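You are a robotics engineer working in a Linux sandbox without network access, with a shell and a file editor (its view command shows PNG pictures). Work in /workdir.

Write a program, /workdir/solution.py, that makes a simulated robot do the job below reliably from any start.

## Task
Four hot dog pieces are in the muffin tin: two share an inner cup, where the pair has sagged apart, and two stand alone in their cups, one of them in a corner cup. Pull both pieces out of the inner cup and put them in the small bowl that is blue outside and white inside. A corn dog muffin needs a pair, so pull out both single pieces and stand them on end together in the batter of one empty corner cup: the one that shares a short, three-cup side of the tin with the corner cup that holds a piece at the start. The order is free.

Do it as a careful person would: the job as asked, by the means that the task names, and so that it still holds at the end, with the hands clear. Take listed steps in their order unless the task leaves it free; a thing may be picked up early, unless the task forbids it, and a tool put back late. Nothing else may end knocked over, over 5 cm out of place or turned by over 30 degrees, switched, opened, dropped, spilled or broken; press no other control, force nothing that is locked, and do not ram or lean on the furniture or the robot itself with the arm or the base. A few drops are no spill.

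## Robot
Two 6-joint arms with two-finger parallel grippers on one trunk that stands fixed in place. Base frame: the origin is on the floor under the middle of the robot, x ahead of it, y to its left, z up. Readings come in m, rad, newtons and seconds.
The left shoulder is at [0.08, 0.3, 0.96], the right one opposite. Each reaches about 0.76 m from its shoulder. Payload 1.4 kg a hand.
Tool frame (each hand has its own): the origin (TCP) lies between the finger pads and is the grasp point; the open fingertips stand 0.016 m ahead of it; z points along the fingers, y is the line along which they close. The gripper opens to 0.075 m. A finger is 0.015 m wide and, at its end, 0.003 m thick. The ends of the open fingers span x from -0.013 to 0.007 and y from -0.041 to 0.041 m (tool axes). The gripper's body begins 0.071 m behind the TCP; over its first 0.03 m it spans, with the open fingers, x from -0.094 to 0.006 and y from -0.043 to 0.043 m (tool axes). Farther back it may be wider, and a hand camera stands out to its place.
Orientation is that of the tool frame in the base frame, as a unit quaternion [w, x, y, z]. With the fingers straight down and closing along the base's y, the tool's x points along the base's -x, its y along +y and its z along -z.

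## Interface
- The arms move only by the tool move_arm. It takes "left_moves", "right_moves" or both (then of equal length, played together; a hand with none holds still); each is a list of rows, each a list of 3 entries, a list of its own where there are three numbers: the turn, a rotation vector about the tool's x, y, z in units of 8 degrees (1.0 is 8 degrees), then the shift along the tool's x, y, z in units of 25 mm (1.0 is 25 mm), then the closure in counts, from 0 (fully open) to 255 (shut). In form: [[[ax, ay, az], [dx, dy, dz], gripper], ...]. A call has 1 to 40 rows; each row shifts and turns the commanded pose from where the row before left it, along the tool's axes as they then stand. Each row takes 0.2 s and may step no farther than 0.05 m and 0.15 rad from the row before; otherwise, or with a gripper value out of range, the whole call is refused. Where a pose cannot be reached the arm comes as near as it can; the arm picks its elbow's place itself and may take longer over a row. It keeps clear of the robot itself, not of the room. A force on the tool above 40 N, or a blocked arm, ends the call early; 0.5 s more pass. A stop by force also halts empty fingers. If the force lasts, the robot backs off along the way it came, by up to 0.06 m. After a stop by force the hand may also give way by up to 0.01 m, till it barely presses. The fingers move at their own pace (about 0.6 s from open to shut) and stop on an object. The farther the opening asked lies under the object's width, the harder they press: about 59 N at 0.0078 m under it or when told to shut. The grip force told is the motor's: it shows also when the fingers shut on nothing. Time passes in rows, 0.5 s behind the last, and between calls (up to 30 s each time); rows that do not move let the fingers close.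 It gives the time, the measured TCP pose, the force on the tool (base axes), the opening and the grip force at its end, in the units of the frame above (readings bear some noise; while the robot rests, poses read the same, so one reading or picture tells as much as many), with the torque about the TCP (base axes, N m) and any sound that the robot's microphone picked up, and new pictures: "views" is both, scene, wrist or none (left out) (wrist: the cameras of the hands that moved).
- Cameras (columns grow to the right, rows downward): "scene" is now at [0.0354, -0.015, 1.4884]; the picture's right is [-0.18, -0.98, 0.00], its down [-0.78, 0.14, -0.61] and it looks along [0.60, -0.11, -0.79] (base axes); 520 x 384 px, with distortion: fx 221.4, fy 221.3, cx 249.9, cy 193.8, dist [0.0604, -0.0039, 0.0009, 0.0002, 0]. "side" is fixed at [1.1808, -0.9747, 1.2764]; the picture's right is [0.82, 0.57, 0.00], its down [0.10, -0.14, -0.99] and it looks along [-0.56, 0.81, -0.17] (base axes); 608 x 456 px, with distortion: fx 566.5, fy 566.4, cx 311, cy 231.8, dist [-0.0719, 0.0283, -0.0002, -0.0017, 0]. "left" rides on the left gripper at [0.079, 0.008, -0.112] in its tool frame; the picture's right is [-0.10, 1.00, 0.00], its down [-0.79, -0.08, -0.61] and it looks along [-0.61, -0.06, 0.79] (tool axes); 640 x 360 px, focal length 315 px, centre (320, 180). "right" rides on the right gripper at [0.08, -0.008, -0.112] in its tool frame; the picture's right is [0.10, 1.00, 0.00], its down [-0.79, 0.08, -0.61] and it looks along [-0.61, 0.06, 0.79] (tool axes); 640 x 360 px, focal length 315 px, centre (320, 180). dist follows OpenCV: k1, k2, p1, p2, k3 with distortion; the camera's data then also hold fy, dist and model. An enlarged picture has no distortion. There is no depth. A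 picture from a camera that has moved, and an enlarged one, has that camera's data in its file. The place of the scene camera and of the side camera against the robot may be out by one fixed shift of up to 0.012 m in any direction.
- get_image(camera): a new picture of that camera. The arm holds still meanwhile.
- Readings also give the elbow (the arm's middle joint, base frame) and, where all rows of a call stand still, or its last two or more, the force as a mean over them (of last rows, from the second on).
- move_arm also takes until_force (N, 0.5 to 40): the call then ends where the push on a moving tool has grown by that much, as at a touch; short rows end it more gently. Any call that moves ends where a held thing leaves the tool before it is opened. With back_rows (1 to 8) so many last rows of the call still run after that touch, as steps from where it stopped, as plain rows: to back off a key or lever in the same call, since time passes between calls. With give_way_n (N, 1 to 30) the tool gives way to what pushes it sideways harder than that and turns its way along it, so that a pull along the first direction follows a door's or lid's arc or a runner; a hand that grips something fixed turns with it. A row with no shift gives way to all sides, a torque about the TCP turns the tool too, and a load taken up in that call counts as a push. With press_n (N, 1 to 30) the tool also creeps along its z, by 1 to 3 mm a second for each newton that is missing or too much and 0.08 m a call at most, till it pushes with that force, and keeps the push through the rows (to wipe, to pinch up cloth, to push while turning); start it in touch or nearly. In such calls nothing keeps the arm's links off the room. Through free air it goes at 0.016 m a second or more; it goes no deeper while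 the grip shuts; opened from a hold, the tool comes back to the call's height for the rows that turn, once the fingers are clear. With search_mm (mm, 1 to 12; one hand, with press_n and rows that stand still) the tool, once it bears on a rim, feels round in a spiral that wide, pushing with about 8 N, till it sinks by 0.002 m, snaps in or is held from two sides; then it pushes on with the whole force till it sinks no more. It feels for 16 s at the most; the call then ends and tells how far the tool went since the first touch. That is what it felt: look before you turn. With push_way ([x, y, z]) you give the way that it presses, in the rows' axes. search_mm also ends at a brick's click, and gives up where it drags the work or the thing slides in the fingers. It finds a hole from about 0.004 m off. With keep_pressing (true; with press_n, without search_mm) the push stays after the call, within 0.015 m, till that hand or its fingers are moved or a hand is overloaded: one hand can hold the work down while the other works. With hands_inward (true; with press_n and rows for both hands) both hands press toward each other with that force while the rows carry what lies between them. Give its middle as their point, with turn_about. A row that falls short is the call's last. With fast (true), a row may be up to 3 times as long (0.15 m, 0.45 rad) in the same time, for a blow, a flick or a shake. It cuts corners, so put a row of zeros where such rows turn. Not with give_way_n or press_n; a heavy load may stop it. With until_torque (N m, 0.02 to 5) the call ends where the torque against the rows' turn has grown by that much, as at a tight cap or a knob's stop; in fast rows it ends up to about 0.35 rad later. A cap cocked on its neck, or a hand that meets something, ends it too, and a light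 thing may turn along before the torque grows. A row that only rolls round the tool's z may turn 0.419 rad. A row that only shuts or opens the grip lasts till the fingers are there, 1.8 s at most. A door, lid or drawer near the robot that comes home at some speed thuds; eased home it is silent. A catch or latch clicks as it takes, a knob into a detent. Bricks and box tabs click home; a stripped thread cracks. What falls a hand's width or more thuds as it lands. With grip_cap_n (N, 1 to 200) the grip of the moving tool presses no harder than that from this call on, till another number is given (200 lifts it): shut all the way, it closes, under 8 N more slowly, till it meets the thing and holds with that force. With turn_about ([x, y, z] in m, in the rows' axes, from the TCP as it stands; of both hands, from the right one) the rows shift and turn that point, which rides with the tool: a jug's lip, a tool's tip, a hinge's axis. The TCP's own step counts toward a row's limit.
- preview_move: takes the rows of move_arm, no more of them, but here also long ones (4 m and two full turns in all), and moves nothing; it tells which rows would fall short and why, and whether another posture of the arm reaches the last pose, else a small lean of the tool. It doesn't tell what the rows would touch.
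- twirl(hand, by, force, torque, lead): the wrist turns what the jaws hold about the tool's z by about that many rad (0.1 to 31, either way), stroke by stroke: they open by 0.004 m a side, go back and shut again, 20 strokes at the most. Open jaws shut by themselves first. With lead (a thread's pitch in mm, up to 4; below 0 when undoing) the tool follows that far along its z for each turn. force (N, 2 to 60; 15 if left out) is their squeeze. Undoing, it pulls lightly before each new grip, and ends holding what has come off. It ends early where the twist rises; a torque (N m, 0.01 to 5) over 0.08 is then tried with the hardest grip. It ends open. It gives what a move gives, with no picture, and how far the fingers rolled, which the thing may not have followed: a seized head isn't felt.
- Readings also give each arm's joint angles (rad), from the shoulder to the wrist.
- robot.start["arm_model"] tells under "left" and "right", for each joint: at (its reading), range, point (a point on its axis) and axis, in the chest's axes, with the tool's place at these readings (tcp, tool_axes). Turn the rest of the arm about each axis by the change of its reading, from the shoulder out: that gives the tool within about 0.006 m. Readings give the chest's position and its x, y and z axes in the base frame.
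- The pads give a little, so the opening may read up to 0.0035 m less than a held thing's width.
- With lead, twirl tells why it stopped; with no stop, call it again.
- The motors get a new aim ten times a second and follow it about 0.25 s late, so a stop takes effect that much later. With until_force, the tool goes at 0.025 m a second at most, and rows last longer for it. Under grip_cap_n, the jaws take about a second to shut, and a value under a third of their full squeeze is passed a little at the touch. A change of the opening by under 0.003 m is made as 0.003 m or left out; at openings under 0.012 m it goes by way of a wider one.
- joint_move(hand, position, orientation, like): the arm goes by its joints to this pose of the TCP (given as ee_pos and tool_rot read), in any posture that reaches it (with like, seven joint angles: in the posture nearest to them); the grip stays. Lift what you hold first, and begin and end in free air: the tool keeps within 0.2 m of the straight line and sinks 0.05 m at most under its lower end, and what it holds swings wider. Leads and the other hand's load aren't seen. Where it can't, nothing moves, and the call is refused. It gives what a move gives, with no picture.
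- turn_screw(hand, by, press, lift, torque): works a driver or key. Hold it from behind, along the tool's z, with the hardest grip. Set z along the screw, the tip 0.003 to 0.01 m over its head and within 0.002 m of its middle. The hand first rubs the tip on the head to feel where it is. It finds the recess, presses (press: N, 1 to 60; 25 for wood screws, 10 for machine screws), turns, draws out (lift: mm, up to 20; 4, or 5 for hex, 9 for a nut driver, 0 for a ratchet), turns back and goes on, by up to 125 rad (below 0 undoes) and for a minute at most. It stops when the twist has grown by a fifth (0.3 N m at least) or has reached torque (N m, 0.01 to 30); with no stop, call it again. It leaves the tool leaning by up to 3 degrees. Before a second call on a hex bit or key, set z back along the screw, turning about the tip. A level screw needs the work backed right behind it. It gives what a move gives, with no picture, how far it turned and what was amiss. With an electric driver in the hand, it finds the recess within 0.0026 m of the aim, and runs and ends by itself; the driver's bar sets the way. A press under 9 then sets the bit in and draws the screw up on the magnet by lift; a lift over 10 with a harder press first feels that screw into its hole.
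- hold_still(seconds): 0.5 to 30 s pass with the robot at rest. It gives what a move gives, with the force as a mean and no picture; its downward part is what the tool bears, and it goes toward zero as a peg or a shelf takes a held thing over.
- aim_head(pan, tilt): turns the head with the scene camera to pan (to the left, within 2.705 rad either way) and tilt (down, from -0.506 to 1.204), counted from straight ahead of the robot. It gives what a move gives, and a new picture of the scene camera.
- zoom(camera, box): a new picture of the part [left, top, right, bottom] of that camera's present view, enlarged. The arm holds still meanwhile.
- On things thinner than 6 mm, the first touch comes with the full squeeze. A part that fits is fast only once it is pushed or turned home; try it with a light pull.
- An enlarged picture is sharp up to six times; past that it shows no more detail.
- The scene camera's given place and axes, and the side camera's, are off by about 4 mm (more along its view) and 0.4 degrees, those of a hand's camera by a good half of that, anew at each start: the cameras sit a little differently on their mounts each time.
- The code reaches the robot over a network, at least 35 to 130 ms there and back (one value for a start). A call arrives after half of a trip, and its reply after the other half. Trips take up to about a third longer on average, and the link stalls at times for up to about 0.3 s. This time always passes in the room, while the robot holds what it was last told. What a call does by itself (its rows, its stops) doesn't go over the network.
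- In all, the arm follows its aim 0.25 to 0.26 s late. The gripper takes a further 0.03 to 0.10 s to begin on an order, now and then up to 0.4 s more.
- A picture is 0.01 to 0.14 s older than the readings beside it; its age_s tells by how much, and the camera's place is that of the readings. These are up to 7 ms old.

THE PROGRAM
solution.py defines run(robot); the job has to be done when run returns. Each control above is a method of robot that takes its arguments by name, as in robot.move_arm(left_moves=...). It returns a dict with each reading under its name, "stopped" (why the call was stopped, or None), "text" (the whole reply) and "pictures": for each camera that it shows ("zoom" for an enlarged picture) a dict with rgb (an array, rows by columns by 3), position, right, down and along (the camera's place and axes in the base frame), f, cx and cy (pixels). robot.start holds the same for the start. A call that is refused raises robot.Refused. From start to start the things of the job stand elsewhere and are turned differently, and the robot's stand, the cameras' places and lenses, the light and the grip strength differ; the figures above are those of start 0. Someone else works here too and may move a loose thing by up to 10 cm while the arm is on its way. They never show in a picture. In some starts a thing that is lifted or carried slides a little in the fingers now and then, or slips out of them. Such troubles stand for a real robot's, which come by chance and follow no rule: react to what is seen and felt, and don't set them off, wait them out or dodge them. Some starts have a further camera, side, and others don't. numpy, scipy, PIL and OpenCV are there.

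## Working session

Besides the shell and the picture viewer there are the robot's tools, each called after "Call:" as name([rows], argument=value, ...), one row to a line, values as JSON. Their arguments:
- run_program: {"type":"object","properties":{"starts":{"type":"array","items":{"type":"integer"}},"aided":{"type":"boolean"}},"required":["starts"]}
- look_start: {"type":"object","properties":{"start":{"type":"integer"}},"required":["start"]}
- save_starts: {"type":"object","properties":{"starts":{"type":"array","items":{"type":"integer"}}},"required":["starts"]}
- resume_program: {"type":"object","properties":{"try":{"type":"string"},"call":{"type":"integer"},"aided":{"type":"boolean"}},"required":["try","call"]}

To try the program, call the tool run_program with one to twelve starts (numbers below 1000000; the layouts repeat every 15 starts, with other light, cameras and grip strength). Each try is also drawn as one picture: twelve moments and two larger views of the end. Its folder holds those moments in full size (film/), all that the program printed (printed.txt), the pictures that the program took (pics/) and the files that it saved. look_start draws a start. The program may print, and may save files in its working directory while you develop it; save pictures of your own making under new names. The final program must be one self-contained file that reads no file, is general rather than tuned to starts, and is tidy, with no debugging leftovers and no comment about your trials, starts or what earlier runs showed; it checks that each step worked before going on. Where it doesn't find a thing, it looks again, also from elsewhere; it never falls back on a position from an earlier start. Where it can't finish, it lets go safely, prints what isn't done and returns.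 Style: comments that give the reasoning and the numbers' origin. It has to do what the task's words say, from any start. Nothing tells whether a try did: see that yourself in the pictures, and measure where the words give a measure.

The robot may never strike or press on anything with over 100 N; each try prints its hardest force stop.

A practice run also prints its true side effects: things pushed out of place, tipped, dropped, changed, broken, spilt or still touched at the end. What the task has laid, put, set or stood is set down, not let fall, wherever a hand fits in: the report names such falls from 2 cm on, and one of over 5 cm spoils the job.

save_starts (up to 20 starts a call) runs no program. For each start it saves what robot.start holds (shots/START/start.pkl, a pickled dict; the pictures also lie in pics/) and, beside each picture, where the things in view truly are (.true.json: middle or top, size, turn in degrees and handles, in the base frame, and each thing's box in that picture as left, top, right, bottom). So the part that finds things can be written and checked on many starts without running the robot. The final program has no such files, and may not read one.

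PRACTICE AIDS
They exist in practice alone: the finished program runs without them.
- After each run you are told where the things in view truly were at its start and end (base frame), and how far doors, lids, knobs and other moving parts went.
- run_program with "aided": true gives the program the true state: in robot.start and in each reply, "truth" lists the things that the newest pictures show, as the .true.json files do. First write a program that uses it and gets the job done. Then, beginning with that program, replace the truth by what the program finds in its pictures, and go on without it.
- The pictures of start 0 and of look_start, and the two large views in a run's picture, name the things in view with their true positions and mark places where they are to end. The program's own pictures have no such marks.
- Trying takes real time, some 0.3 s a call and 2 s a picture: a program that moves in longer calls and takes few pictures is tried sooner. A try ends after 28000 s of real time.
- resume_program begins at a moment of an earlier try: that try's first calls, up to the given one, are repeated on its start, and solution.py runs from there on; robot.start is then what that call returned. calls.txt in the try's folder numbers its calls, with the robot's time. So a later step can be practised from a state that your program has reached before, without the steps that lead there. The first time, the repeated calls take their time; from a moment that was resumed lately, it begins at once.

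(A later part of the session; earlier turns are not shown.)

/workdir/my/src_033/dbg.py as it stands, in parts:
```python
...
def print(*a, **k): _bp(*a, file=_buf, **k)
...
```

```bash
cd /workdir && cat runs/033_start1052/pics/245_left.json; echo; cat runs/033_start1052/pics/230_left.json; echo; cat src/dbg.py | sed -n 1,140p; cat build.sh
```

```text
{"position": [0.4326, 0.0732, 1.0889], "right": [0.2549, 0.9668, 0.0166], "down": [0.1015, -0.0437, 0.9939], "along": [0.9617, -0.2516, -0.1092], "f": 314.7, "cx": 320.0, "cy": 180.0, "age_s": 0.045}
{"position": [0.4987, 0.283, 1.0364], "right": [0.2776, 0.9584, 0.0672], "down": [-0.0549, -0.0539, 0.997], "along": [0.9591, -0.2804, 0.0377], "f": 314.7, "cx": 320.0, "cy": 180.0, "age_s": 0.038}


# ---- dev only ----
import time as _time, pickle as _pickle, traceback as _tb
import io as _io, builtins as _b, copy as _copy
FAULT = False
_buf = _io.StringIO(); _bp = _b.print
def print(*a, **k): _bp(*a, file=_buf, **k)
np.set_printoptions(suppress=True, precision=3, linewidth=220)
_S = dict(tin=None, last={}, n=0, t=0, truth={}, dumps=0, carries=0)
def _ang(R): return '%.0f/%.0f' % (np.degrees(heading(R[:, 1])) - 90, np.degrees(np.arccos(-R[2, 2])))
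def _v(x): return '[%s]' % ' '.join('%.0f' % c for c in np.asarray(x) * 1e3)
def _rel(J, x): return _v(x - J.counter.tin.centre * [1, 1, 0])
def _pc(J, p): return 'mid%s lean %.0f>%.0f f%.0f L%.0f' % (_rel(J, p.middle), np.degrees(p.lean), np.degrees(heading(p.up)), np.degrees(heading(p.face)) % 180, p.length * 1e3)
_K = {'up': 'A', 'sa': 'B', 'si': 'C', 'ot': 'D'}
class _Proxy:
    def __init__(s, r): s._r = r; s.start = r.start; s.Refused = r.Refused; s._see(r.start)
    def _see(s, rep):
        for o in rep.get('truth') or []:
            if o['name'] == 'muffin tin': _S['tin'] = np.array(o['centre']) * [1, 1, 0]
        for o in rep.get('truth') or []:
            if o['name'] in ('hot dog piece', 'muffin tin', 'cereal bowl') and _S['tin'] is not None:
                k = {.058: 'A', .049: 'B', .055: 'C', .063: 'D'}.get(round(max(o['size']), 3), str(o['size'])) if o['name'][0] == 'h' else o['name'][:3]
                c = np.array(o['centre']) - (_S['tin'] if len(k) == 1 else 0); v = np.r_[c * 1e3, o.get('tilt', 0) / 2]
                _S['truth'][k] = (c, o.get('yaw'), o.get('tilt'), o.get('foot_top_z'))
                if k not in _S['last'] or np.abs(_S['last'][k] - v).max() > 2.1:
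                    if k == 'cer' and k in _S['last']: print('   !! bowl moved at call', _S['n'], rep.get('left_ee_pos'), rep.get('right_ee_pos'))
                    _S['last'][k] = v; print('      >', k, _v(c), 'y', o.get('yaw'), 't', o.get('tilt'), o.get('foot_top_z'))
    def __getattr__(s, n):
        f = getattr(s._r, n)
        def g(**k):
            rep = f(**k); _S['n'] += 1; _S['t'] = rep.get('t', _S['t']); s._see(rep)
            if rep.get('stopped'): print('   !! call', _S['n'], rep['stopped'][:70])
            for key in rep:
                if 'reach' in key or 'sound' in key or 'heard' in key: print('   !! call', _S['n'], key, rep[key])
            _S['rep'] = rep
            return rep
        return g
def _wrap(cls, name, after=None, before=None):
    f = getattr(cls, name)
    def g(self, *a, **k):
        if before: before(self, *a, **k)
        r = f(self, *a, **k)
        if after: after(self, r, *a, **k)
        return r
    setattr(cls, name, g)
_obr = off_by_a_row
def off_by_a_row(view, thing, R, t):
    r = _obr(view, thing, R, t)
    if thing.repeats:
        _, _, coloured, plain, colour = thing.probes(view)
        pixels = view.project((np.array([coloured, plain]) + np.array([0 * t] + thing.repeats)[:, None, None]) @ R.T + t)
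        tint, free = sample(colour, pixels), sample(view.free, pixels).min(1)
        gains = (free * (tint[:, 0] - tint[:, 1])).sum(1); usual = gains[0] / (free[0].sum() + 1); sc = (gains - 0.4 * usual * free.sum(1)) / usual / 12
        print('    row', view.rgb.shape[1], r, 'margin %.1f' % (sc[0] - sc[1:].max()), 'usual %.2f cups %.1f' % (usual, free[0].sum() / 12))
    return r
_fr = fit_rims
def fit_rims(view, thing, pivot, spread, seed=0):
    r = _fr(view, thing, pivot, spread, seed); (R, t), q = r
    _S['fit'] = 'q%.2f d%s r%s' % (q, _v(R @ pivot + t - pivot), np.degrees(turn_vector(R)).round(1))
    if q < .5: print('    low', type(thing).__name__, 'call', _S['n'], _S['fit'])
    return r
_fp = fit_piece
def fit_piece(p, views, counter, spread, others=()):
    r = _fp(p, views, counter, spread, others)
    if spread is CLOSE or spread is IN_HAND: print('   fit', 'hand' if spread is IN_HAND else 'close', '%.2f' % r[1], 'moved', _v(r[0].middle - p.middle), _pc(_S['J'], r[0]))
    return r
_fps = find_pieces
def find_pieces(views, counter, centre, radius, expected=()):
    r = _fps(views, counter, centre, radius, expected)
    vs = [dict(rgb=v.rgb.astype(np.uint8), position=v.p, right=v.R[:, 0], down=v.R[:, 1], along=v.R[:, 2], f=v.f, cx=v.centre[0] + .5, cy=v.centre[1] + .5, free=v.free.astype(np.uint8)) for v in views]
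    _S['dumps'] += 1
    _pickle.dump(dict(views=vs, tin=(counter.tin.centre, counter.tin.yaw), bowl=counter.bowl.centre, centre=centre, radius=radius, truth=dict(_S['truth']),
                      expected=[(p.top, p.up, p.face, p.length) for p in expected]), open('sv%02d.pkl' % _S['dumps'], 'wb'))
    print(' survey %d #%d t=%.0f found %d' % (_S['dumps'], _S['n'], _S['t'], len(r)))
    return r
def _upd(s, r):
    print('  bowl', _v(s.counter.bowl.centre[:2]), 'red %.0f' % (s.bowl_red * 1e6), 'in', len(s.in_bowl))
    for n, p in s.pieces.items():
        tr = _S['truth'].get(_K[n[:2]]); note = ''
        if tr:
            e = size(p.middle - s.counter.tin.centre * [1, 1, 0] - tr[0]); note = 'e%.0f dt%.0f' % (e * 1e3, np.degrees(p.lean) - min(tr[2], 180 - tr[2]))
            if e > .009: note += ' !! EST OFF'
        print('     ', _K[n[:2]], _pc(s, p), note)
    if all(map(s.stands, s.singles)): print('   gap %.1f' % (s.gap() * 1e3))
_wrap(Job, 'update', _upd)
_wrap(Job, '__init__', lambda s, r, robot: _S.update(J=s))
_wrap(Hand, 'register', lambda s, r, v, th, sp, *a: sp is not FIRST_FIT and print('   reg', s.side[0], type(th).__name__, r, _S['fit'], 'shift', _v(s.shift)))
_wrap(Hand, 'lower', lambda s, r, p, R: print('   at#%d' % _S['n'], _rel(_S['J'], p), _ang(R), 'err', _v(s.p - p), 'q4 %.2f' % s.q[2]))
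_wrap(Hand, 'jaws', lambda s, r, *w: (w[-1] < .012 or s.squeeze > 2) and print('     jaws #%d %.1f -> %.1f F %.1f' % (_S['n'], w[-1] * 1e3, s.width * 1e3, s.squeeze)))
_wrap(Hand, 'pinch', lambda s, r, a: print('   grip w %.1f F %.1f' % (s.width * 1e3, s.squeeze)))
_wrap(Job, 'pick', before=lambda s, n, g, cup: print('PICK #%d' % _S['n'], g.hand.side, _K[n[:2]], '->', cup, _rel(s, g.p), _ang(g.R), 'open %.0f' % (g.opening * 1e3), 'across' * g.across, 'ft%.0f' % (g.from_top * 1e3)))
_wrap(Job, 'put', before=lambda s: print('PUT #%d' % _S['n'], 'w %.1f F %.1f' % (s.load[1].hand.width * 1e3, s.load[1].hand.squeeze)))
_wrap(Job, 'press_together', before=lambda s: print('PRESS #%d' % _S['n']))
_follow = Hand.follow
def _faulty(self, path, ways=0):
    J = _S.get('J')
    if FAULT == "drop" and J and J.load and J.load[1].hand is self:
        if 'plan' not in _S:
            rng = np.random.default_rng(int(np.asarray(J.robot.start['pictures']['scene']['rgb']).sum()))
            _S['plan'] = {k: dict(call=int(rng.choice([0, 1, 1, 2, 2, 2, 3, 4])), share=round(rng.uniform(.2, 1), 2), seen=0) for k in [rng.choice(list('CD')), rng.choice(list('ABCD'))]}
            print('   !! fault plan', _S['plan'])
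        k = _K[J.load[0][:2]]; f = _S['plan'].get(k)
        if f:
            f['seen'] += 1
            if f['seen'] - 1 == f['call']:
                _follow(self, path[:int(len(path) * f['share']) + 1], ways)
                c = self.closure; self.jaws(.025); self.jaws(OPEN * (1 - c / 255))
                raise Setback('INJECTED drop at ' + _rel(J, self.p))
    _follow(self, path, ways)
Hand.follow = _faulty
def _stale(J, when):
    if FAULT != 'move': return
    if 'mv' not in _S:
        rng = np.random.default_rng(int(np.asarray(J.robot.start['pictures']['scene']['rgb']).sum()))
        _S['rng'] = rng; _S['mv'] = dict(bowl=rng.integers(1, 3), pick=rng.integers(1, 5), put=rng.integers(1, 3))
    _S['mv'][when] -= 1
    if _S['mv'][when]: return
    rng = _S['rng']; d = rng.choice([.025, .045, .07, .085, .085, .1]) * level(rng.choice([0, 1, 2, 3]) * np.pi / 2 + rng.normal() * .25)
    print('   !! STALE', when, _v(d))
    if when == 'bowl': J.counter.bowl = Bowl(J.counter.bowl.centre + d); return
    old = J.counter.tin; tin = Tin(old.centre + d, old.yaw + rng.choice([0, .1, -.1])); R = tin.axes @ old.axes.T; t = tin.centre - R @ old.centre
    J.counter.tin = tin
    for n in J.pieces: J.pieces[n] = J.pieces[n].displaced(R, t)
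    for v in set(J.views.values()): v.displace(R, t)
_wrap(Job, 'update', lambda s, r: s.todo() and _stale(s, 'pick'))
_wrap(Job, 'put', before=lambda s: _stale(s, 'bowl') if s.load[3] is None else s.load[0] in s.singles and _stale(s, 'put'))
_reg = Hand.register
Hand.register = lambda s, v, th, sp, least: (print('   blind', fit_rims(v, th, s.p, sp)[1] and _S['fit']), False)[1] if FAULT == 'blind' and isinstance(th, Bowl) else _reg(s, v, th, sp, least)
_run = run
def run(robot):
    t0 = _time.process_time()
    try: _run(_Proxy(robot))
    except Exception: _tb.print_exc(file=_buf)
    print('END calls', _S['n'], 't', _S['t'], 'cpu %.0f' % (_time.process_time() - t0), *['%s%s t%s' % (k, _v(v[0]), v[2]) for k, v in sorted(_S['truth'].items()) if k in 'CD'])
    open('log.txt', 'w').write(_buf.getvalue())
    _bp(*[l[:150] for l in _buf.getvalue().split('\n') if l.startswith(('Setback', 'Not done', 'END', 'Trace', '   !! bowl')) or 'Error' in l][-7:], sep='\n')
#!/bin/bash
cd /workdir
cat src/head.py src/see.py src/ctl.py src/job.py src/act.py > solution.py
[ "$1" = final ] || cat src/dbg.py >> solution.py
[ "$1" = drop -o "$1" = move -o "$1" = blind ] && sed -i "s/^FAULT = False/FAULT = '$1'/" solution.py
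python3 -c "import ast;ast.parse(open('solution.py').read())"; python3 -m pyflakes solution.py 2>/dev/null | head
```

```bash
cd /workdir && sed -n 236,300p runs/033_start1052/calls.txt | tr '\n' ';'; cat > my/probe.py <<'E'
def run(robot):
    s = robot.start
    print({k: s.get(k) for k in ('t', 'stopped', 'left_ee_pos', 'left_width', 'left_grasp_force', 'left_contact_force')})
    for cam in ('left', 'scene'):
        r = robot.get_image(camera=cam)
        for o in r.get('truth') or []:
            if o['name'] == 'hot dog piece' and o['centre'][1] > -0.05:
                print(cam, o['centre'], o.get('tilt'), o.get('yaw'), o['size'], o.get('foot_top_z'))
E
cp my/probe.py solution.py
```

```text
236 426.0 s move_arm;237 429.5 s move_arm;238 452.8 s move_arm;239 453.7 s move_arm;240 455.5 s move_arm;241 457.2 s move_arm;242 458.2 s move_arm;243 459.4 s move_arm;244 460.2 s move_arm;245 461.1 s move_arm;246 461.9 s move_arm;247 462.8 s move_arm;248 463.7 s move_arm;249 464.8 s move_arm;250 465.6 s move_arm;251 467.5 s move_arm;252 468.3 s move_arm;253 469.5 s hold_still;254 470.8 s move_arm;255 471.9 s move_arm;256 473.0 s hold_still;257 474.4 s move_arm;258 475.6 s move_arm;259 476.7 s hold_still;260 478.1 s move_arm;261 479.1 s move_arm;262 480.4 s hold_still;263 481.2 s move_arm;264 482.3 s hold_still;265 484.3 s move_arm;266 486.0 s move_arm;267 487.9 s move_arm;268 488.8 s move_arm;269 490.3 s move_arm;270 491.7 s move_arm;271 493.0 s move_arm;272 494.1 s move_arm;273 495.2 s move_arm;274 496.0 s move_arm;275 496.9 s move_arm;276 497.9 s move_arm;277 499.8 s move_arm;278 501.5 s move_arm;279 502.7 s move_arm;280 505.2 s move_arm;281 505.3 s zoom;282 506.0 s zoom;283 508.7 s move_arm;284 509.6 s move_arm;285 512.7 s move_arm;286 516.0 s move_arm;287 516.9 s move_arm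;288 520.8 s move_arm;289 538.5 s move_arm;290 539.4 s move_arm;291 541.6 s move_arm;292 543.2 s move_arm;293 544.5 s move_arm;294 545.7 s move_arm;295 546.6 s move_arm;296 547.4 s move_arm;297 548.9 s move_arm;298 550.5 s move_arm;299 551.6 s hold_still;300 553.5 s move_arm;
```

Call:
resume_program(try="033_start1052", call=215, aided=true)

```text
start 1052: the program ran to its end; ended at 395 s after 2 calls; force stops 0; side effects: dog is still touched; picture: runs/034_start1052/film.png
truly, at the start (base frame, m): hot dog piece middle [0.684, 0.142, 0.943], turned 8.0 degrees; cereal bowl middle [0.624, -0.147, 0.944], turned -143.0 degrees; hot dog piece middle [0.674, 0.106, 0.942], turned 174.0 degrees; hot dog piece middle [0.603, 0.232, 0.941], turned 0.0 degrees; near row first muffin cup top [0.594, 0.046, 0.912], turned 0.0 degrees; hot dog piece middle [0.687, 0.234, 0.945], turned -14.0 degrees; muffin tin middle [0.72, 0.133, 0.925], turned 0.0 degrees
truly, at the end (base frame, m): hot dog piece middle [0.642, -0.159, 0.947], turned 45.0 degrees; cereal bowl middle [0.624, -0.147, 0.944], turned -143.0 degrees; hot dog piece middle [0.631, -0.132, 0.942], turned 151.0 degrees; hot dog piece middle [0.584, 0.057, 0.944], turned -4.0 degrees; near row first muffin cup top [0.594, 0.046, 0.912], turned 0.0 degrees; hot dog piece middle [0.575, 0.035, 0.972], turned -10.0 degrees; muffin tin middle [0.72, 0.133, 0.925], turned 0.0 degrees
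{'t': 394.6, 'stopped': None, 'left_ee_pos': [0.5755, 0.0309, 1.0041], 'left_width': 0.0088, 'left_grasp_force': 4.6, 'left_contact_force': [9.5, -5.0, 4.6]}
left [0.584, 0.057, 0.944] 2 -4.0 [0.02, 0.009, 0.055] [0.917, 0.972]
left [0.575, 0.035, 0.972] 5 -10.0 [0.02, 0.009, 0.063] [0.94, 1.004]
scene [0.584, 0.057, 0.944] 2 -4.0 [0.02, 0.009, 0.055] [0.917, 0.972]
scene [0.575, 0.035, 0.972] 5 -10.0 [0.02, 0.009, 0.063] [0.94, 1.004]
```

```bash
cd /workdir && python3 - <<'E'
L=[l.split() for l in open('runs/033_start1052/calls.txt')]
prev=0
for l in L:
    n,t,name=int(l[0]),float(l[1]),l[3]
    if 296<=n<=350: print(f"{n}:{t-prev:.1f}{'' if name=='move_arm' else ' '+name}",end=' | ')
    prev=t
E
./build.sh; tail -3 solution.py | cut -c1-100
```

```text
296:0.8 | 297:1.5 | 298:1.6 | 299:1.1 hold_still | 300:1.9 | 301:1.2 | 302:1.6 | 303:0.8 | 304:3.8 | 305:0.1 zoom | 306:0.6 zoom | 307:1.4 hold_still | 308:3.2 | 309:0.8 | 310:1.6 | 311:1.4 | 312:1.1 | 313:1.1 | 314:1.0 | 315:0.9 | 316:0.8 | 317:0.9 | 318:0.8 | 319:1.9 | 320:1.5 | 321:1.2 | 322:2.7 | 323:0.2 zoom | 324:0.6 zoom | 325:2.6 | 326:0.9 | 327:2.9 | 328:3.4 | 329:0.8 | 330:4.0 | 331:10.3 | 332:0.8 | 333:1.8 | 334:1.6 | 335:1.2 | 336:1.2 | 337:1.1 | 338:0.9 | 339:1.7 | 340:1.0 | 341:1.2 hold_still | 342:1.9 | 343:1.4 | 344:2.1 | 345:1.0 | 346:1.5 | 347:1.6 | 348:1.3 | 349:1.0 | 350:1.1 |     print('END calls', _S['n'], 't', _S['t'], 'cpu %.0f' % (_time.process_time() - t0), *['%s%s t%s'
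    open('log.txt', 'w').write(_buf.getvalue())
    _bp(*[l[:150] for l in _buf.getvalue().split('\n') if l.startswith(('Setback', 'Not done', 'END'
```

Call:
run_program(starts=[1052], aided=true)

```text
start 1052: the program ran to its end; ended at 459 s after 255 calls; force stops 0; side effects: none; picture: runs/035_start1052/film.png
truly, at the start (base frame, m): hot dog piece middle [0.684, 0.142, 0.943], turned 8.0 degrees; cereal bowl middle [0.624, -0.147, 0.944], turned -143.0 degrees; hot dog piece middle [0.674, 0.106, 0.942], turned 174.0 degrees; hot dog piece middle [0.603, 0.232, 0.941], turned 0.0 degrees; near row first muffin cup top [0.594, 0.046, 0.912], turned 0.0 degrees; hot dog piece middle [0.687, 0.234, 0.945], turned -14.0 degrees; muffin tin middle [0.72, 0.133, 0.925], turned 0.0 degrees
truly, at the end (base frame, m): hot dog piece middle [0.625, -0.132, 0.947], turned 0.0 degrees; cereal bowl middle [0.624, -0.147, 0.944], turned -143.0 degrees; hot dog piece middle [0.632, -0.158, 0.942], turned -135.0 degrees; hot dog piece middle [0.59, 0.046, 0.941], turned -3.0 degrees; near row first muffin cup top [0.594, 0.046, 0.912], turned 0.0 degrees; hot dog piece middle [0.589, 0.031, 0.949], turned -12.0 degrees
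END calls 255 t 459.3 cpu 80 C[-130 -87 941] t8 D[-131 -102 949] t3
```

```bash
cd /workdir && sed -n 898,1186p solution.py; cp my/probe.py solution.py
```

```text
# squared, so sums under about 4 are comfortable; a pose that collides or is out of reach costs infinity.
# ---------------------------------------------------------------------------------------------------------------------

TILTS = np.radians(np.arange(10, 66, 2.5))          # the arms reach the counter only with the fingers tilted forward
SWINGS = np.radians(np.arange(-52.5, 53, 7.5))      # headings, either side of the line from the shoulder
FINGER_POINTS = 64                                  # the first so many of hand_points lie on the fingers


def pad_point(depth):
    """The point on the middle line of the wedge-shaped pads so far from their tip (tool frame)."""
    return np.array([0.004, 0, 0.016]) - depth * np.array([0.37, 0, 0.93])


def hand_points(width):
    """Balls that stand for the gripper (tool frame). The camera hangs under a tilted hand and often comes lowest.

    Their radii grow with the distance from the fingertips, for the 3 degrees that the hand may be turned wrong.
    """
    back = np.array([0, 0.006, 0.013, 0.022, 0.033, 0.046, 0.06, 0.078])
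    fingers = [np.c_[x, side * (width / 2 + thickness), TIP[2] - back] for side in (1, -1)
               for x in (TIP[0] + 0 * back, 0.001 - 0.9 * back) for thickness in (0 * back, 0.003 + 0.27 * back)]
    body = [[0.006, y, z] for y in (-0.043, -0.02, 0, 0.02, 0.043) for z in (-0.071, -0.1, -0.13)]
    stalk = [[x, 0, -0.118] for x in (0.025, 0.045, 0.065)]
    camera = [[0.083, y, -0.118] for y in (-0.018, 0, 0.018)]
    points = np.concatenate(fingers + [body, stalk, camera])
    radii = 0.001 + 0.05 * size((points - TIP)[:, ::2])
    radii[-len(camera):] += 0.014
    return points, radii


def off_line(a, b):
    """The angle between two lines with these headings."""
    return np.abs((a - b + np.pi / 2) % np.pi - np.pi / 2)


def beyond(value, allowed, scale):
    """Cost of what a value has over the allowed."""
    return (np.maximum(value - allowed, 0) / scale) ** 2


def cheapest(cost, p, R):
    return cost.min(), p[cost.argmin()], R[cost.argmin()]


class Grasp:
    """A hand's pose and opening round a piece, so far from its top; across means by its edges instead of its faces."""

    def __init__(self, hand, p, R, opening, piece=None, from_top=0, across=False):
        self.hand, self.p, self.R, self.opening = hand, p, R, opening
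        self.piece, self.from_top, self.across = piece, from_top, across

    def resembles(self, other):
        return self.hand is other.hand and size(self.p - other.p) < 0.008 and self.R[:, 2] @ other.R[:, 2] > 0.96

    def held(self):
        """The piece in the tool frame once the fingers have shut, which squares it to them and centres it."""
        piece = self.piece
        depth = piece.length if piece.lean < SLANTED else self.from_top     # it turns about its foot or the grip
        pivot, up = (piece.at(depth) - self.p) @ self.R * [1, 0, 1], unit(piece.up @ self.R * [1, 0, 1])
        return Piece(pivot + depth * up, up, np.cross(up, CLOSING) if self.across else CLOSING, piece.length)


class Planner:
    """What is known of the counter, and the poses for moving its pieces. A cup of None stands for the bowl."""

    def __init__(self, hands, counter):
        self.hands, self.counter = hands, counter
        self.pieces = {}                    # by name, those that are not in the bowl
        self.pair, self.singles = [], []    # their names
        self.goal = None                    # the corner cup that the singles go to
        self.in_bowl = {}                   # by name, where they were set down in the bowl, from its middle
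        self.fell_short = []                # hand and cup of routes that proved out of reach on the way
        self.made = []                      # name and grasp of each closing; one that is called for again has failed

    def others(self, *names):
        return [piece for name, piece in self.pieces.items() if name not in names]

    def cup_of(self, piece):
        return self.counter.tin.cup_at(piece.at(0.7 * piece.length))

    @staticmethod
    def reach_cost(hand, p, R):
        """A nearly straight elbow leaves no reserve for corrections."""
        q, miss = hand.joints_for(p, R)
        elbow = q[:, Arm.ELBOW]
        return np.where((miss < 0.001) & (elbow > 0.56), beyond(-elbow, -0.85, 0.2), np.inf)

    def pose_cost(self, cost, hand, p, R, width, pieces):
        """Adds collisions and reach for the poses worth the work. All but the fingers should keep 15 mm clear."""
        cost = np.where(cost < 60, cost, np.inf)
        live = np.isfinite(cost)
        points, radii = hand_points(width)
        points = p[live, None] + points @ R[live].transpose(0, 2, 1)
        gaps = np.min([self.counter.clearance(points)] + [piece.distance(points) for piece in pieces], 0) - radii
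        cost[live] += np.where(gaps.min(1) > -0.001, beyond(-gaps[:, FINGER_POINTS:].min(1), -0.015, 0.01), np.inf)
        live = np.isfinite(cost)
        if live.any():
            cost[live] += self.reach_cost(hand, p[live], R[live])
        return cost

    def headroom(self, p, R, width):
        """How far the fingers could still go down from each pose."""
        points = p[:, None] + hand_points(width)[0][:FINGER_POINTS] @ R.transpose(0, 2, 1)
        return (points[..., 2] - self.counter.height(points)).min(1)

    def grasps(self, hand, piece, from_top, across, slack, others):
        """The best grasp for each tilt, with the open fingers slack wider than the piece."""
        yaw, tilt = grid(heading(piece.top - hand.shoulder) + SWINGS, TILTS)
        R, point = tool_axes(yaw, tilt), piece.at(from_top)
        closing = R[:, :, 1]
        sideways, forward = closing @ piece.up, level(yaw) @ piece.up

        # The fingers turn a piece square from up to some 45 degrees. By its edges it can twist out, so that costs more
        # than handing it on through a cup.
        by_edges, by_faces = np.abs(closing @ piece.axes[:, :2]).T
        skew = np.arctan2(by_faces, by_edges) if across else np.arctan2(by_edges, by_faces)
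        cost = (skew / 0.5) ** 2 + (skew / 0.8) ** 8 + ((tilt - 0.6) / 0.5) ** 2 + 4 * across + 0.024 / slack - 1
        opening = slack + (0.02 if across else 0.01)
        if piece.lean < SLANTED:
            # The hand is centred over the foot and opened wider, so that closing rights a piece that leans sideways.
            # If it also leans forward, it would slide off the finger.
            shift = np.clip(sideways * (piece.length - 0.015), -(OPEN - opening) / 2, (OPEN - opening) / 2)
            cost += (sideways * forward / 0.15) ** 2
        else:
            # A fallen piece is not swung round by more than some 30 degrees; the pads would catch only a corner of it.
            shift = np.zeros(len(R))
            cost += (sideways / 0.35) ** 2 + (sideways / 0.45) ** 8
        widest = abs(shift[cost.argmin()])
        opening, shift = opening + 2 * widest, np.clip(shift, -widest, widest)

        # The piece goes as deep between the pads as the ground allows; for one that lies flat, the tips nearly touch.
        margin = 0.003 if point[2] - self.counter.height(point) > 0.012 else 0.0005
        p, depths = np.zeros((len(R), 3)), np.zeros(len(R))
        for depth in (0.004, 0.006, 0.008, 0.01, 0.012, 0.014):
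            there = point - shift[:, None] * closing - R @ pad_point(depth)
            fits = (self.headroom(there, R, opening) > margin) | (depths == 0)
            p[fits], depths[fits] = there[fits], depth
        lift = np.maximum(margin - self.headroom(p, R, opening), 0)
        p += lift[:, None] * UP
        cost += ((0.014 - depths) / (0.012 if piece.lean < SLANTED else 0.006)) ** 2 + (lift / 0.002) ** 2

        for other in others:    # none may be swept up by the closing fingers
            swept = point + np.linspace(-0.5, 0.5, 9)[:, None, None] * opening * closing - shift[:, None] * closing
            cost[other.distance(swept).min(0) < 0.002] = np.inf
        cost = self.pose_cost(cost, hand, p, R, opening, others)
        best = cost.reshape(len(TILTS), -1).argmin(1) + len(SWINGS) * np.arange(len(TILTS))
        return [(cost[k], Grasp(hand, p[k], R[k], opening, piece, from_top, across))
                for k in best if np.isfinite(cost[k])]

    def stand_pose(self, hand, name, held, cup):
        """Cost and pose for standing a held piece on a cup's floor: batter holds only what is deep and upright.

        A piece taken up lying may not come upright at any tilt. It is then leant on the rim, to be taken anew.
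        """
        centre = self.counter.tin.cups[cup]
        mates = [piece for piece in self.others(name) if self.cup_of(piece) == cup]
        plumb = np.arctan2(-held.up[0], -held.up[2])    # the tilt that makes it upright
        tilts = np.r_[plumb + np.radians([0, -4, 4, -8, 8]), TILTS[np.abs(TILTS - plumb) > 0.17]]
        yaw, tilt = grid(heading(centre - hand.shoulder) + SWINGS, tilts)
        R, side, lean = tool_axes(yaw, tilt), level(yaw + np.pi / 2), np.abs(tilt - plumb)
        cost = np.minimum((lean / 0.06) ** 2, 8 + 20 * lean) + (off_line(yaw, self.counter.tin.yaw) / 1.2) ** 2
        cost[lean > (0.25 if mates else LYING)] = np.inf
        # The depth is good to about 3 mm. Too deep is harmless, for the piece then slides in the light grip.
        foot = np.tile(np.r_[centre[:2], CUP_FLOOR - 0.003], (len(R), 1))
        if mates:
            # Face to face, with 1 cm between them for a finger to open in, and within the cup's floor.
            mate = mates[0].at(0.012)
            apart = 0.0105 + mates[0].half_width(side) + held.half_width(CLOSING)
            foot[:, :2] = (mate - side * (apart * np.sign(side @ (mate - centre)))[:, None])[:, :2]
            cost += np.minimum((off_line(yaw + np.pi / 2, heading(mates[0].face)) / 0.25) ** 2, 3)
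            cost += beyond(size((foot - centre)[:, :2]), 0.016, 0.003)
        else:
            leaning = lean > 0.2
            if cup == self.goal and name in self.singles:
                foot[~leaning] += 0.01 * side[~leaning]     # leaves room for the second
            # A leaning piece is set where it just touches the rim, or else with its foot off the floor.
            lean, half = np.clip(lean, 0.2, LYING), held.half_width(np.cross(held.up, CLOSING))
            offset = np.clip(CUP_RIM - half / np.cos(lean) - (TIN_TOP - CUP_FLOOR) * np.tan(lean), -0.01, 0.012)
            over_rim = TIN_TOP + half / np.sin(lean) - (CUP_RIM - offset) / np.tan(lean)
            foot[leaning] += (offset[:, None] * unit(R @ held.up * [1, 1, 0]))[leaning]
            foot[leaning, 2] = np.maximum(over_rim, CUP_FLOOR)[leaning]
        p, opening = foot - R @ held.foot, 2 * held.half_width(CLOSING) + 0.006
        p[:, 2] += np.maximum(0.001 - self.headroom(p, R, opening), 0)
        strangers = [piece for piece in self.others(name) if piece not in mates]
        return cheapest(self.pose_cost(cost, hand, p, R, opening, strangers), p, R)

    def bowl_pose(self, hand, name, held):
        """Cost and pose for setting a held piece down 3 mm over the bowl's floor, beside what is already there."""
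        bowl = self.counter.bowl
        yaw, tilt, back, aside = grid(heading(bowl.centre - hand.shoulder) + SWINGS[1::2], TILTS[::2],
                                      [0, 0.02], [-0.015, 0.015])
        R, opening = tool_axes(yaw, tilt), 2 * held.half_width(CLOSING) + 0.015
        up = R @ held.up
        spot = bowl.centre - back[:, None] * level(yaw) + aside[:, None] * level(yaw + np.pi / 2)
        p = spot - R @ held.at(0.75 * held.length)
        axis = p[:, None] + held.at(np.linspace(0, held.length, 5)) @ R.transpose(0, 2, 1)
        p[:, 2] -= (axis[..., 2] - bowl.floor(axis)).min(1) - 0.003 - 0.004 * size(up[:, :2])
        fall = np.maximum(0.006 - self.headroom(p, R, opening), 0)
        p[:, 2] += fall
        # Best is a piece that leans 20 degrees toward the hand: the camera then clears the rim.
        cost = np.minimum(size(up + 0.35 * level(yaw) - UP) / 0.5, 1.5) ** 2 + back / 0.02 + (fall / 0.008) ** 2
        for offset in self.in_bowl.values():
            cost += beyond(-size((spot - bowl.centre - offset)[:, :2]), -0.02, 0.01)
        return cheapest(self.pose_cost(cost, hand, p, R, opening, self.others(name)), p, R)

    def placing(self, hand, name, held, cup):
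        return self.bowl_pose(hand, name, held) if cup is None else self.stand_pose(hand, name, held, cup)

    def route(self, name, piece, cup):
        """The grasp, by either hand, that costs least together with setting the piece down; and that cost."""
        ends = [piece, piece.reversed()] if piece.lean > LYING else [piece]
        # Near its top is best for standing it. The top of a fallen piece rests on the rim, where fingers can't go deep.
        from_top = [0.01, 0.022] if piece.lean > SLANTED else [0.01]
        grasps = [(cost + 3 * sum(name == whose and grasp.resembles(old) for whose, old in self.made), grasp)
                  for way in product(self.hands, ends, from_top, (False, True), (0.024, 0.012))
                  for cost, grasp in self.grasps(*way, self.others(name))]
        best, tried = (np.inf, None), set()
        for cost, grasp in sorted(grasps, key=lambda option: option[0]):
            held = grasp.held()
            kind = grasp.hand, grasp.from_top, round(np.arctan2(held.up[0], held.up[2]) / 0.04)
            if cost < best[0] and kind not in tried:    # what is held alike is set down alike
                tried.add(kind)
                total = cost + self.placing(grasp.hand, name, held, cup)[0]
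                total += 5 * self.fell_short.count((grasp.hand, cup))
                if total < best[0]:
                    best = total, grasp
        return best

    def free_cups(self, name):
        """Cups with no other piece in or on them, those first that both arms reach best."""
        cups = self.counter.tin.cups
        free = [k for k, cup in enumerate(cups) if all(piece.distance(cup) > CUP_RIM for piece in self.others(name))]
        return sorted(free, key=lambda k: max(size(cups[k] - hand.shoulder) for hand in self.hands))

    def plan(self, name):
        """The next grasp for a piece, or None, and the cup to take it to.

        Where no hand reaches both ends well, it is stood in a free cup on the way, for the other hand to take on.
        """
        piece, target = self.pieces[name], self.goal if name in self.singles else None
        best = *self.route(name, piece, target), target
        for cup in self.free_cups(name)[:3]:
            if best[0] > 4 and cup != target:
                top = np.r_[self.counter.tin.cups[cup][:2], CUP_FLOOR + piece.length]
                onward = 2 + self.route(name, Piece(top, UP, CLOSING, piece.length), target)[0]
                if onward < best[0]:
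                    cost, grasp = self.route(name, piece, cup)
                    if cost + onward < best[0]:
                        best = cost + onward, grasp, cup
        return best[1:]

    def press_plan(self):
        """A grasp round both singles, with the fingertips just over the tin, or None."""
        a, b = (self.pieces[name] for name in self.singles)
        between, middle = (a.at(0.012) - b.at(0.012)) * [1, 1, 0], (a.at(0.012) + b.at(0.012)) / 2
        facing = heading(a.face + b.face * np.sign(a.face @ b.face))
        opening = min(size(between) + a.half_width(unit(between)) + b.half_width(unit(between)) + 0.024, OPEN)
        plans = []
        for hand in self.hands:
            yaw, tilt = grid(heading(middle - hand.shoulder) + SWINGS, TILTS)
            R = tool_axes(yaw, tilt)
            p = middle - R @ pad_point(0.014)
            p[:, 2] = TIN_TOP + 0.004 - (R @ TIP)[:, 2]
            cost = (level(yaw) @ between / 0.004) ** 2 + ((tilt - 0.6) / 0.5) ** 2
            cost += (off_line(yaw + np.pi / 2, facing) / 0.6) ** 2
            plans.append((*cheapest(self.pose_cost(cost, hand, p, R, opening, []), p, R), hand))
        cost, p, R, hand = min(plans, key=lambda plan: plan[0])
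        return Grasp(hand, p, R, opening) if np.isfinite(cost) else None


# ---------------------------------------------------------------------------------------------------------------------
# The job
# ---------------------------------------------------------------------------------------------------------------------

# Expected errors (shift, turn) for the rim fits. A hand is read about 1 cm and 3 degrees off, and that changes by half
# as much between postures; the bowl's one circle tells little about turns. The scene camera is off by under a degree,
# so there it is mainly the thing's own place that is sought.
FIRST_FIT = np.array([0.01] * 3 + [0.05] * 3)
NEXT_FIT = np.array([0.006] * 3 + [0.025] * 3)
BOWL_FIT = np.array([0.008] * 3 + [0.015] * 3)
MOVED_BOWL_FIT = np.array([0.04, 0.04, 0.008] + [0.015] * 3)    # someone may shift it by up to 10 cm
SCENE_TIN_FIT = np.array([0.008, 0.008, 0.006, 0.01, 0.01, 0.04])
SCENE_BOWL_FIT = np.array([0.012, 0.012, 0.003, 0.002, 0.002, 0.002])

TOGETHER = 0.005        # a gap that is within what the pictures can tell from touching
MOST_STEPS = 26         # the job takes 6 to 8, a fallen piece about 3 more, and a setback 1
MOST_SETBACKS = 10
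```

```bash
cd /workdir && grep -v '    row' runs/035_start1052/log.txt | sed -n '/PICK.* C /,$p' | cut -c1-150
```

```text
PICK #162 left C -> 0 [-122 94 962] 1/45 open 43  ft10
   reg l Tin True q0.67 d[0 -5 2] r[-4.3 -0.  -0.4] shift [2 5 -10]
   fit close 0.90 moved [1 2 -0] mid[-115 98 939] lean 8>135 f91 L55
   at#170 [-121 95 962] 1/45 err [0 -0 1] q4 1.46
      > C [-117 96 941] y 0.0 t 8 [0.913, 0.969]
      > C [-116 94 940] y 2.0 t 2 [0.913, 0.968]
     jaws #172 8.1 -> 8.8 F 3.7
   grip w 8.8 F 3.4
      > C [-118 95 970] y 2.0 t 2 [0.943, 0.998]
      > C [-117 94 1026] y 2.0 t 1 [0.999, 1.054]
PUT #175 w 8.7 F 3.7
      > C [-139 -74 1009] y -3.0 t 2 [0.981, 1.036]
      > C [-136 -75 1024] y -3.0 t 1 [0.997, 1.052]
   reg l Tin True q0.66 d[3 -4 1] r[-1.2  0.3  0.1] shift [-1 9 -11]
   fit hand 0.84 moved [-0 -0 -1] mid[-135 -76 1022] lean 4>171 f86 L55
      > C [-128 -83 1019] y -3.0 t 2 [0.991, 1.046]
      > C [-127 -81 969] y -3.0 t 3 [0.941, 0.997]
      > C [-128 -80 956] y -3.0 t 4 [0.928, 0.984]
      > C [-126 -81 950] y -3.0 t 3 [0.922, 0.977]
      > C [-125 -81 944] y -3.0 t 3 [0.916, 0.972]
   at#183 [-129 -77 962] -3/40 err [-0 0 1] q4 0.86
 survey 6 #196 t=354 found 2
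  bowl [627 -147] red 1103 in 2
      C mid[-127 -83 942] lean 4>16 f87 L55 e2 dt1
      D mid[-30 100 942] lean 13>148 f78 L64 e5 dt3
PICK #196 left D -> 0 [-37 100 965] -13/50 open 41  ft10
   reg l Tin True q0.73 d[-2 0 5] r[-1.9  0.5 -0.2] shift [4 2 -13]
   fit close 0.91 moved [1 0 0] mid[-29 100 943] lean 13>149 f77 L64
   at#204 [-37 100 965] -13/50 err [0 0 1] q4 1.03
     jaws #206 8.1 -> 8.8 F 3.5
   grip w 8.8 F 4.1
      > D [-35 99 974] y -13.0 t 9 [0.941, 1.006]
      > D [-41 100 1007] y -12.0 t 7 [0.974, 1.039]
PUT #209 w 8.8 F 3.3
      > D [-146 -92 1041] y -11.0 t 4 [1.009, 1.073]
   reg l Tin True q0.70 d[4 -6 -0] r[-2.   0.8  0.1] shift [-0 8 -13]
   fit hand 0.81 moved [-0 -0 -2] mid[-142 -94 1037] lean 6>172 f78 L64
      > D [-133 -105 1020] y -11.0 t 4 [0.988, 1.052]
      > D [-136 -102 972] y -10.0 t 2 [0.94, 1.004]
      > D [-136 -101 957] y -10.0 t 3 [0.925, 0.989]
      > D [-132 -104 952] y -10.0 t 3 [0.92, 0.984]
      > D [-131 -104 948] y -10.0 t 2 [0.917, 0.98]
   at#217 [-132 -102 964] -10/38 err [1 -1 1] q4 0.68
 survey 7 #230 t=413 found 2
  bowl [627 -147] red 1099 in 2
      C mid[-127 -82 941] lean 8>-24 f100 L55 e2 dt5
      D mid[-133 -106 949] lean 2>34 f73 L64 e3 dt-1
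   gap 13.3
PRESS #230
   reg l Tin True q0.72 d[-0 -1 1] r[-2.3  1.3  0.3] shift [2 7 -8]
   at#239 [-131 -94 962] -18/38 err [-1 -0 1] q4 0.84
      > C [-129 -86 941] y -5.0 t 16 [0.914, 0.969]
      > C [-131 -88 941] y -8.0 t 7 [0.913, 0.969]
      > D [-131 -101 948] y -18.0 t 3 [0.916, 0.98]
 survey 8 #255 t=459 found 2
  bowl [627 -147] red 1096 in 2
      C mid[-130 -88 939] lean 11>-71 f94 L55 e2 dt3
      D mid[-132 -105 948] lean 3>34 f78 L64 e3 dt-0
   gap 3.3
Done.
END calls 255 t 459.3 cpu 80 C[-130 -87 941] t8 D[-131 -102 949] t3
```

Call:
resume_program(try="033_start1052", call=226, aided=true)

```text
start 1052: the program ran to its end; ended at 409 s after 2 calls; force stops 0; side effects: none; picture: runs/036_start1052/film.png
truly, at the start (base frame, m): hot dog piece middle [0.684, 0.142, 0.943], turned 8.0 degrees; cereal bowl middle [0.624, -0.147, 0.944], turned -143.0 degrees; hot dog piece middle [0.674, 0.106, 0.942], turned 174.0 degrees; hot dog piece middle [0.603, 0.232, 0.941], turned 0.0 degrees; near row first muffin cup top [0.594, 0.046, 0.912], turned 0.0 degrees; hot dog piece middle [0.687, 0.234, 0.945], turned -14.0 degrees; muffin tin middle [0.72, 0.133, 0.925], turned 0.0 degrees
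truly, at the end (base frame, m): hot dog piece middle [0.642, -0.159, 0.947], turned 45.0 degrees; cereal bowl middle [0.624, -0.147, 0.944], turned -143.0 degrees; hot dog piece middle [0.631, -0.132, 0.942], turned 151.0 degrees; hot dog piece middle [0.584, 0.058, 0.944], turned -4.0 degrees; near row first muffin cup top [0.594, 0.046, 0.912], turned 0.0 degrees; hot dog piece middle [0.594, 0.042, 0.937], turned 12.0 degrees; muffin tin middle [0.72, 0.133, 0.925], turned 0.0 degrees
{'t': 408.8, 'stopped': None, 'left_ee_pos': [0.5688, 0.0351, 1.0039], 'left_width': 0.0149, 'left_grasp_force': 0.2, 'left_contact_force': [6.1, -2.4, 3.5]}
left [0.584, 0.058, 0.944] 4 -4.0 [0.02, 0.009, 0.055] [0.916, 0.972]
left [0.594, 0.042, 0.937] 76 12.0 [0.02, 0.009, 0.063] [0.919, 0.955]
scene [0.584, 0.058, 0.944] 4 -4.0 [0.02, 0.009, 0.055] [0.916, 0.972]
scene [0.594, 0.042, 0.937] 76 12.0 [0.02, 0.009, 0.063] [0.919, 0.955]
```

Call:
resume_program(try="033_start1052", call=183, aided=true)

```text
start 1052: the program ran to its end; ended at 334 s after 2 calls; force stops 0; side effects: dog is still touched; picture: runs/037_start1052/film.png
truly, at the start (base frame, m): hot dog piece middle [0.684, 0.142, 0.943], turned 8.0 degrees; cereal bowl middle [0.624, -0.147, 0.944], turned -143.0 degrees; hot dog piece middle [0.674, 0.106, 0.942], turned 174.0 degrees; hot dog piece middle [0.603, 0.232, 0.941], turned 0.0 degrees; near row first muffin cup top [0.594, 0.046, 0.912], turned 0.0 degrees; hot dog piece middle [0.687, 0.234, 0.945], turned -14.0 degrees; muffin tin middle [0.72, 0.133, 0.925], turned 0.0 degrees
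truly, at the end (base frame, m): hot dog piece middle [0.642, -0.159, 0.947], turned 45.0 degrees; cereal bowl middle [0.624, -0.147, 0.944], turned -143.0 degrees; hot dog piece middle [0.631, -0.132, 0.942], turned 151.0 degrees; hot dog piece middle [0.604, 0.226, 1.029], turned 1.0 degrees; near row first muffin cup top [0.594, 0.046, 0.912], turned 0.0 degrees; hot dog piece middle [0.687, 0.234, 0.945], turned -14.0 degrees; muffin tin middle [0.72, 0.133, 0.925], turned 0.0 degrees
{'t': 334.1, 'stopped': None, 'left_ee_pos': [0.5976, 0.2253, 1.0575], 'left_width': 0.0084, 'left_grasp_force': 12.2, 'left_contact_force': [-10.8, 2.3, -5.2]}
left [0.604, 0.226, 1.029] 2 1.0 [0.02, 0.009, 0.055] [1.001, 1.057]
left [0.687, 0.234, 0.945] 10 -14.0 [0.02, 0.009, 0.063] [0.913, 0.978]
scene [0.604, 0.226, 1.029] 2 1.0 [0.02, 0.009, 0.055] [1.001, 1.057]
scene [0.687, 0.234, 0.945] 10 -14.0 [0.02, 0.009, 0.063] [0.913, 0.978]
```

Call:
resume_program(try="033_start1052", call=184, aided=true)

```text
start 1052: the program ran to its end; ended at 336 s after 2 calls; force stops 0; side effects: dog is still touched; picture: runs/038_start1052/film.png
truly, at the start (base frame, m): hot dog piece middle [0.684, 0.142, 0.943], turned 8.0 degrees; cereal bowl middle [0.624, -0.147, 0.944], turned -143.0 degrees; hot dog piece middle [0.674, 0.106, 0.942], turned 174.0 degrees; hot dog piece middle [0.603, 0.232, 0.941], turned 0.0 degrees; near row first muffin cup top [0.594, 0.046, 0.912], turned 0.0 degrees; hot dog piece middle [0.687, 0.234, 0.945], turned -14.0 degrees; muffin tin middle [0.72, 0.133, 0.925], turned 0.0 degrees
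truly, at the end (base frame, m): hot dog piece middle [0.642, -0.159, 0.947], turned 45.0 degrees; cereal bowl middle [0.624, -0.147, 0.944], turned -143.0 degrees; hot dog piece middle [0.631, -0.132, 0.942], turned 151.0 degrees; hot dog piece middle [0.584, 0.058, 1.028], turned -4.0 degrees; near row first muffin cup top [0.594, 0.046, 0.912], turned 0.0 degrees; hot dog piece middle [0.687, 0.234, 0.945], turned -14.0 degrees; muffin tin middle [0.72, 0.133, 0.925], turned 0.0 degrees
{'t': 336.0, 'stopped': None, 'left_ee_pos': [0.5795, 0.0524, 1.0577], 'left_width': 0.0084, 'left_grasp_force': 12.2, 'left_contact_force': [-9.3, 6.1, -4.1]}
left [0.584, 0.058, 1.026] 1 -4.0 [0.02, 0.009, 0.055] [0.999, 1.054]
left [0.687, 0.234, 0.945] 10 -14.0 [0.02, 0.009, 0.063] [0.913, 0.978]
scene [0.584, 0.058, 1.028] 1 -4.0 [0.02, 0.009, 0.055] [1.001, 1.056]
scene [0.687, 0.234, 0.945] 10 -14.0 [0.02, 0.009, 0.063] [0.913, 0.978]
```

Call:
resume_program(try="033_start1052", call=185, aided=false)

```text
start 1052: the program ran to its end; ended at 337 s after 2 calls; force stops 0; side effects: dog is still touched; picture: runs/039_start1052/film.png
truly, at the start (base frame, m): hot dog piece middle [0.684, 0.142, 0.943], turned 8.0 degrees; cereal bowl middle [0.624, -0.147, 0.944], turned -143.0 degrees; hot dog piece middle [0.674, 0.106, 0.942], turned 174.0 degrees; hot dog piece middle [0.603, 0.232, 0.941], turned 0.0 degrees; near row first muffin cup top [0.594, 0.046, 0.912], turned 0.0 degrees; hot dog piece middle [0.687, 0.234, 0.945], turned -14.0 degrees; muffin tin middle [0.72, 0.133, 0.925], turned 0.0 degrees
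truly, at the end (base frame, m): hot dog piece middle [0.642, -0.159, 0.947], turned 45.0 degrees; cereal bowl middle [0.624, -0.147, 0.944], turned -143.0 degrees; hot dog piece middle [0.631, -0.132, 0.942], turned 151.0 degrees; hot dog piece middle [0.585, 0.058, 1.024], turned -3.0 degrees; near row first muffin cup top [0.594, 0.046, 0.912], turned 0.0 degrees; hot dog piece middle [0.687, 0.234, 0.945], turned -14.0 degrees; muffin tin middle [0.72, 0.133, 0.925], turned 0.0 degrees
{'t': 337.1, 'stopped': None, 'left_ee_pos': [0.5805, 0.052, 1.0547], 'left_width': 0.0084, 'left_grasp_force': 11.7, 'left_contact_force': [3.2, -0.9, 3.0]}
```

Call:
resume_program(try="033_start1052", call=186, aided=true)

```text
start 1052: the program ran to its end; ended at 339 s after 2 calls; force stops 0; side effects: none; picture: runs/040_start1052/film.png
truly, at the start (base frame, m): hot dog piece middle [0.684, 0.142, 0.943], turned 8.0 degrees; cereal bowl middle [0.624, -0.147, 0.944], turned -143.0 degrees; hot dog piece middle [0.674, 0.106, 0.942], turned 174.0 degrees; hot dog piece middle [0.603, 0.232, 0.941], turned 0.0 degrees; near row first muffin cup top [0.594, 0.046, 0.912], turned 0.0 degrees; hot dog piece middle [0.687, 0.234, 0.945], turned -14.0 degrees; muffin tin middle [0.72, 0.133, 0.925], turned 0.0 degrees
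truly, at the end (base frame, m): hot dog piece middle [0.642, -0.159, 0.947], turned 45.0 degrees; cereal bowl middle [0.624, -0.147, 0.944], turned -143.0 degrees; hot dog piece middle [0.631, -0.132, 0.942], turned 151.0 degrees; hot dog piece middle [0.604, 0.226, 0.948], turned 1.0 degrees; near row first muffin cup top [0.594, 0.046, 0.912], turned 0.0 degrees; hot dog piece middle [0.687, 0.234, 0.945], turned -14.0 degrees; muffin tin middle [0.72, 0.133, 0.925], turned 0.0 degrees
{'t': 338.9, 'stopped': None, 'left_ee_pos': [0.5784, 0.0525, 1.056], 'left_width': 0.0208, 'left_grasp_force': 0.0, 'left_contact_force': [-1.5, 1.5, -0.4]}
left [0.604, 0.226, 0.948] 3 1.0 [0.02, 0.009, 0.055] [0.92, 0.975]
left [0.687, 0.234, 0.945] 10 -14.0 [0.02, 0.009, 0.063] [0.913, 0.978]
scene [0.604, 0.226, 0.948] 3 1.0 [0.02, 0.009, 0.055] [0.92, 0.975]
scene [0.687, 0.234, 0.945] 10 -14.0 [0.02, 0.009, 0.063] [0.913, 0.978]
```

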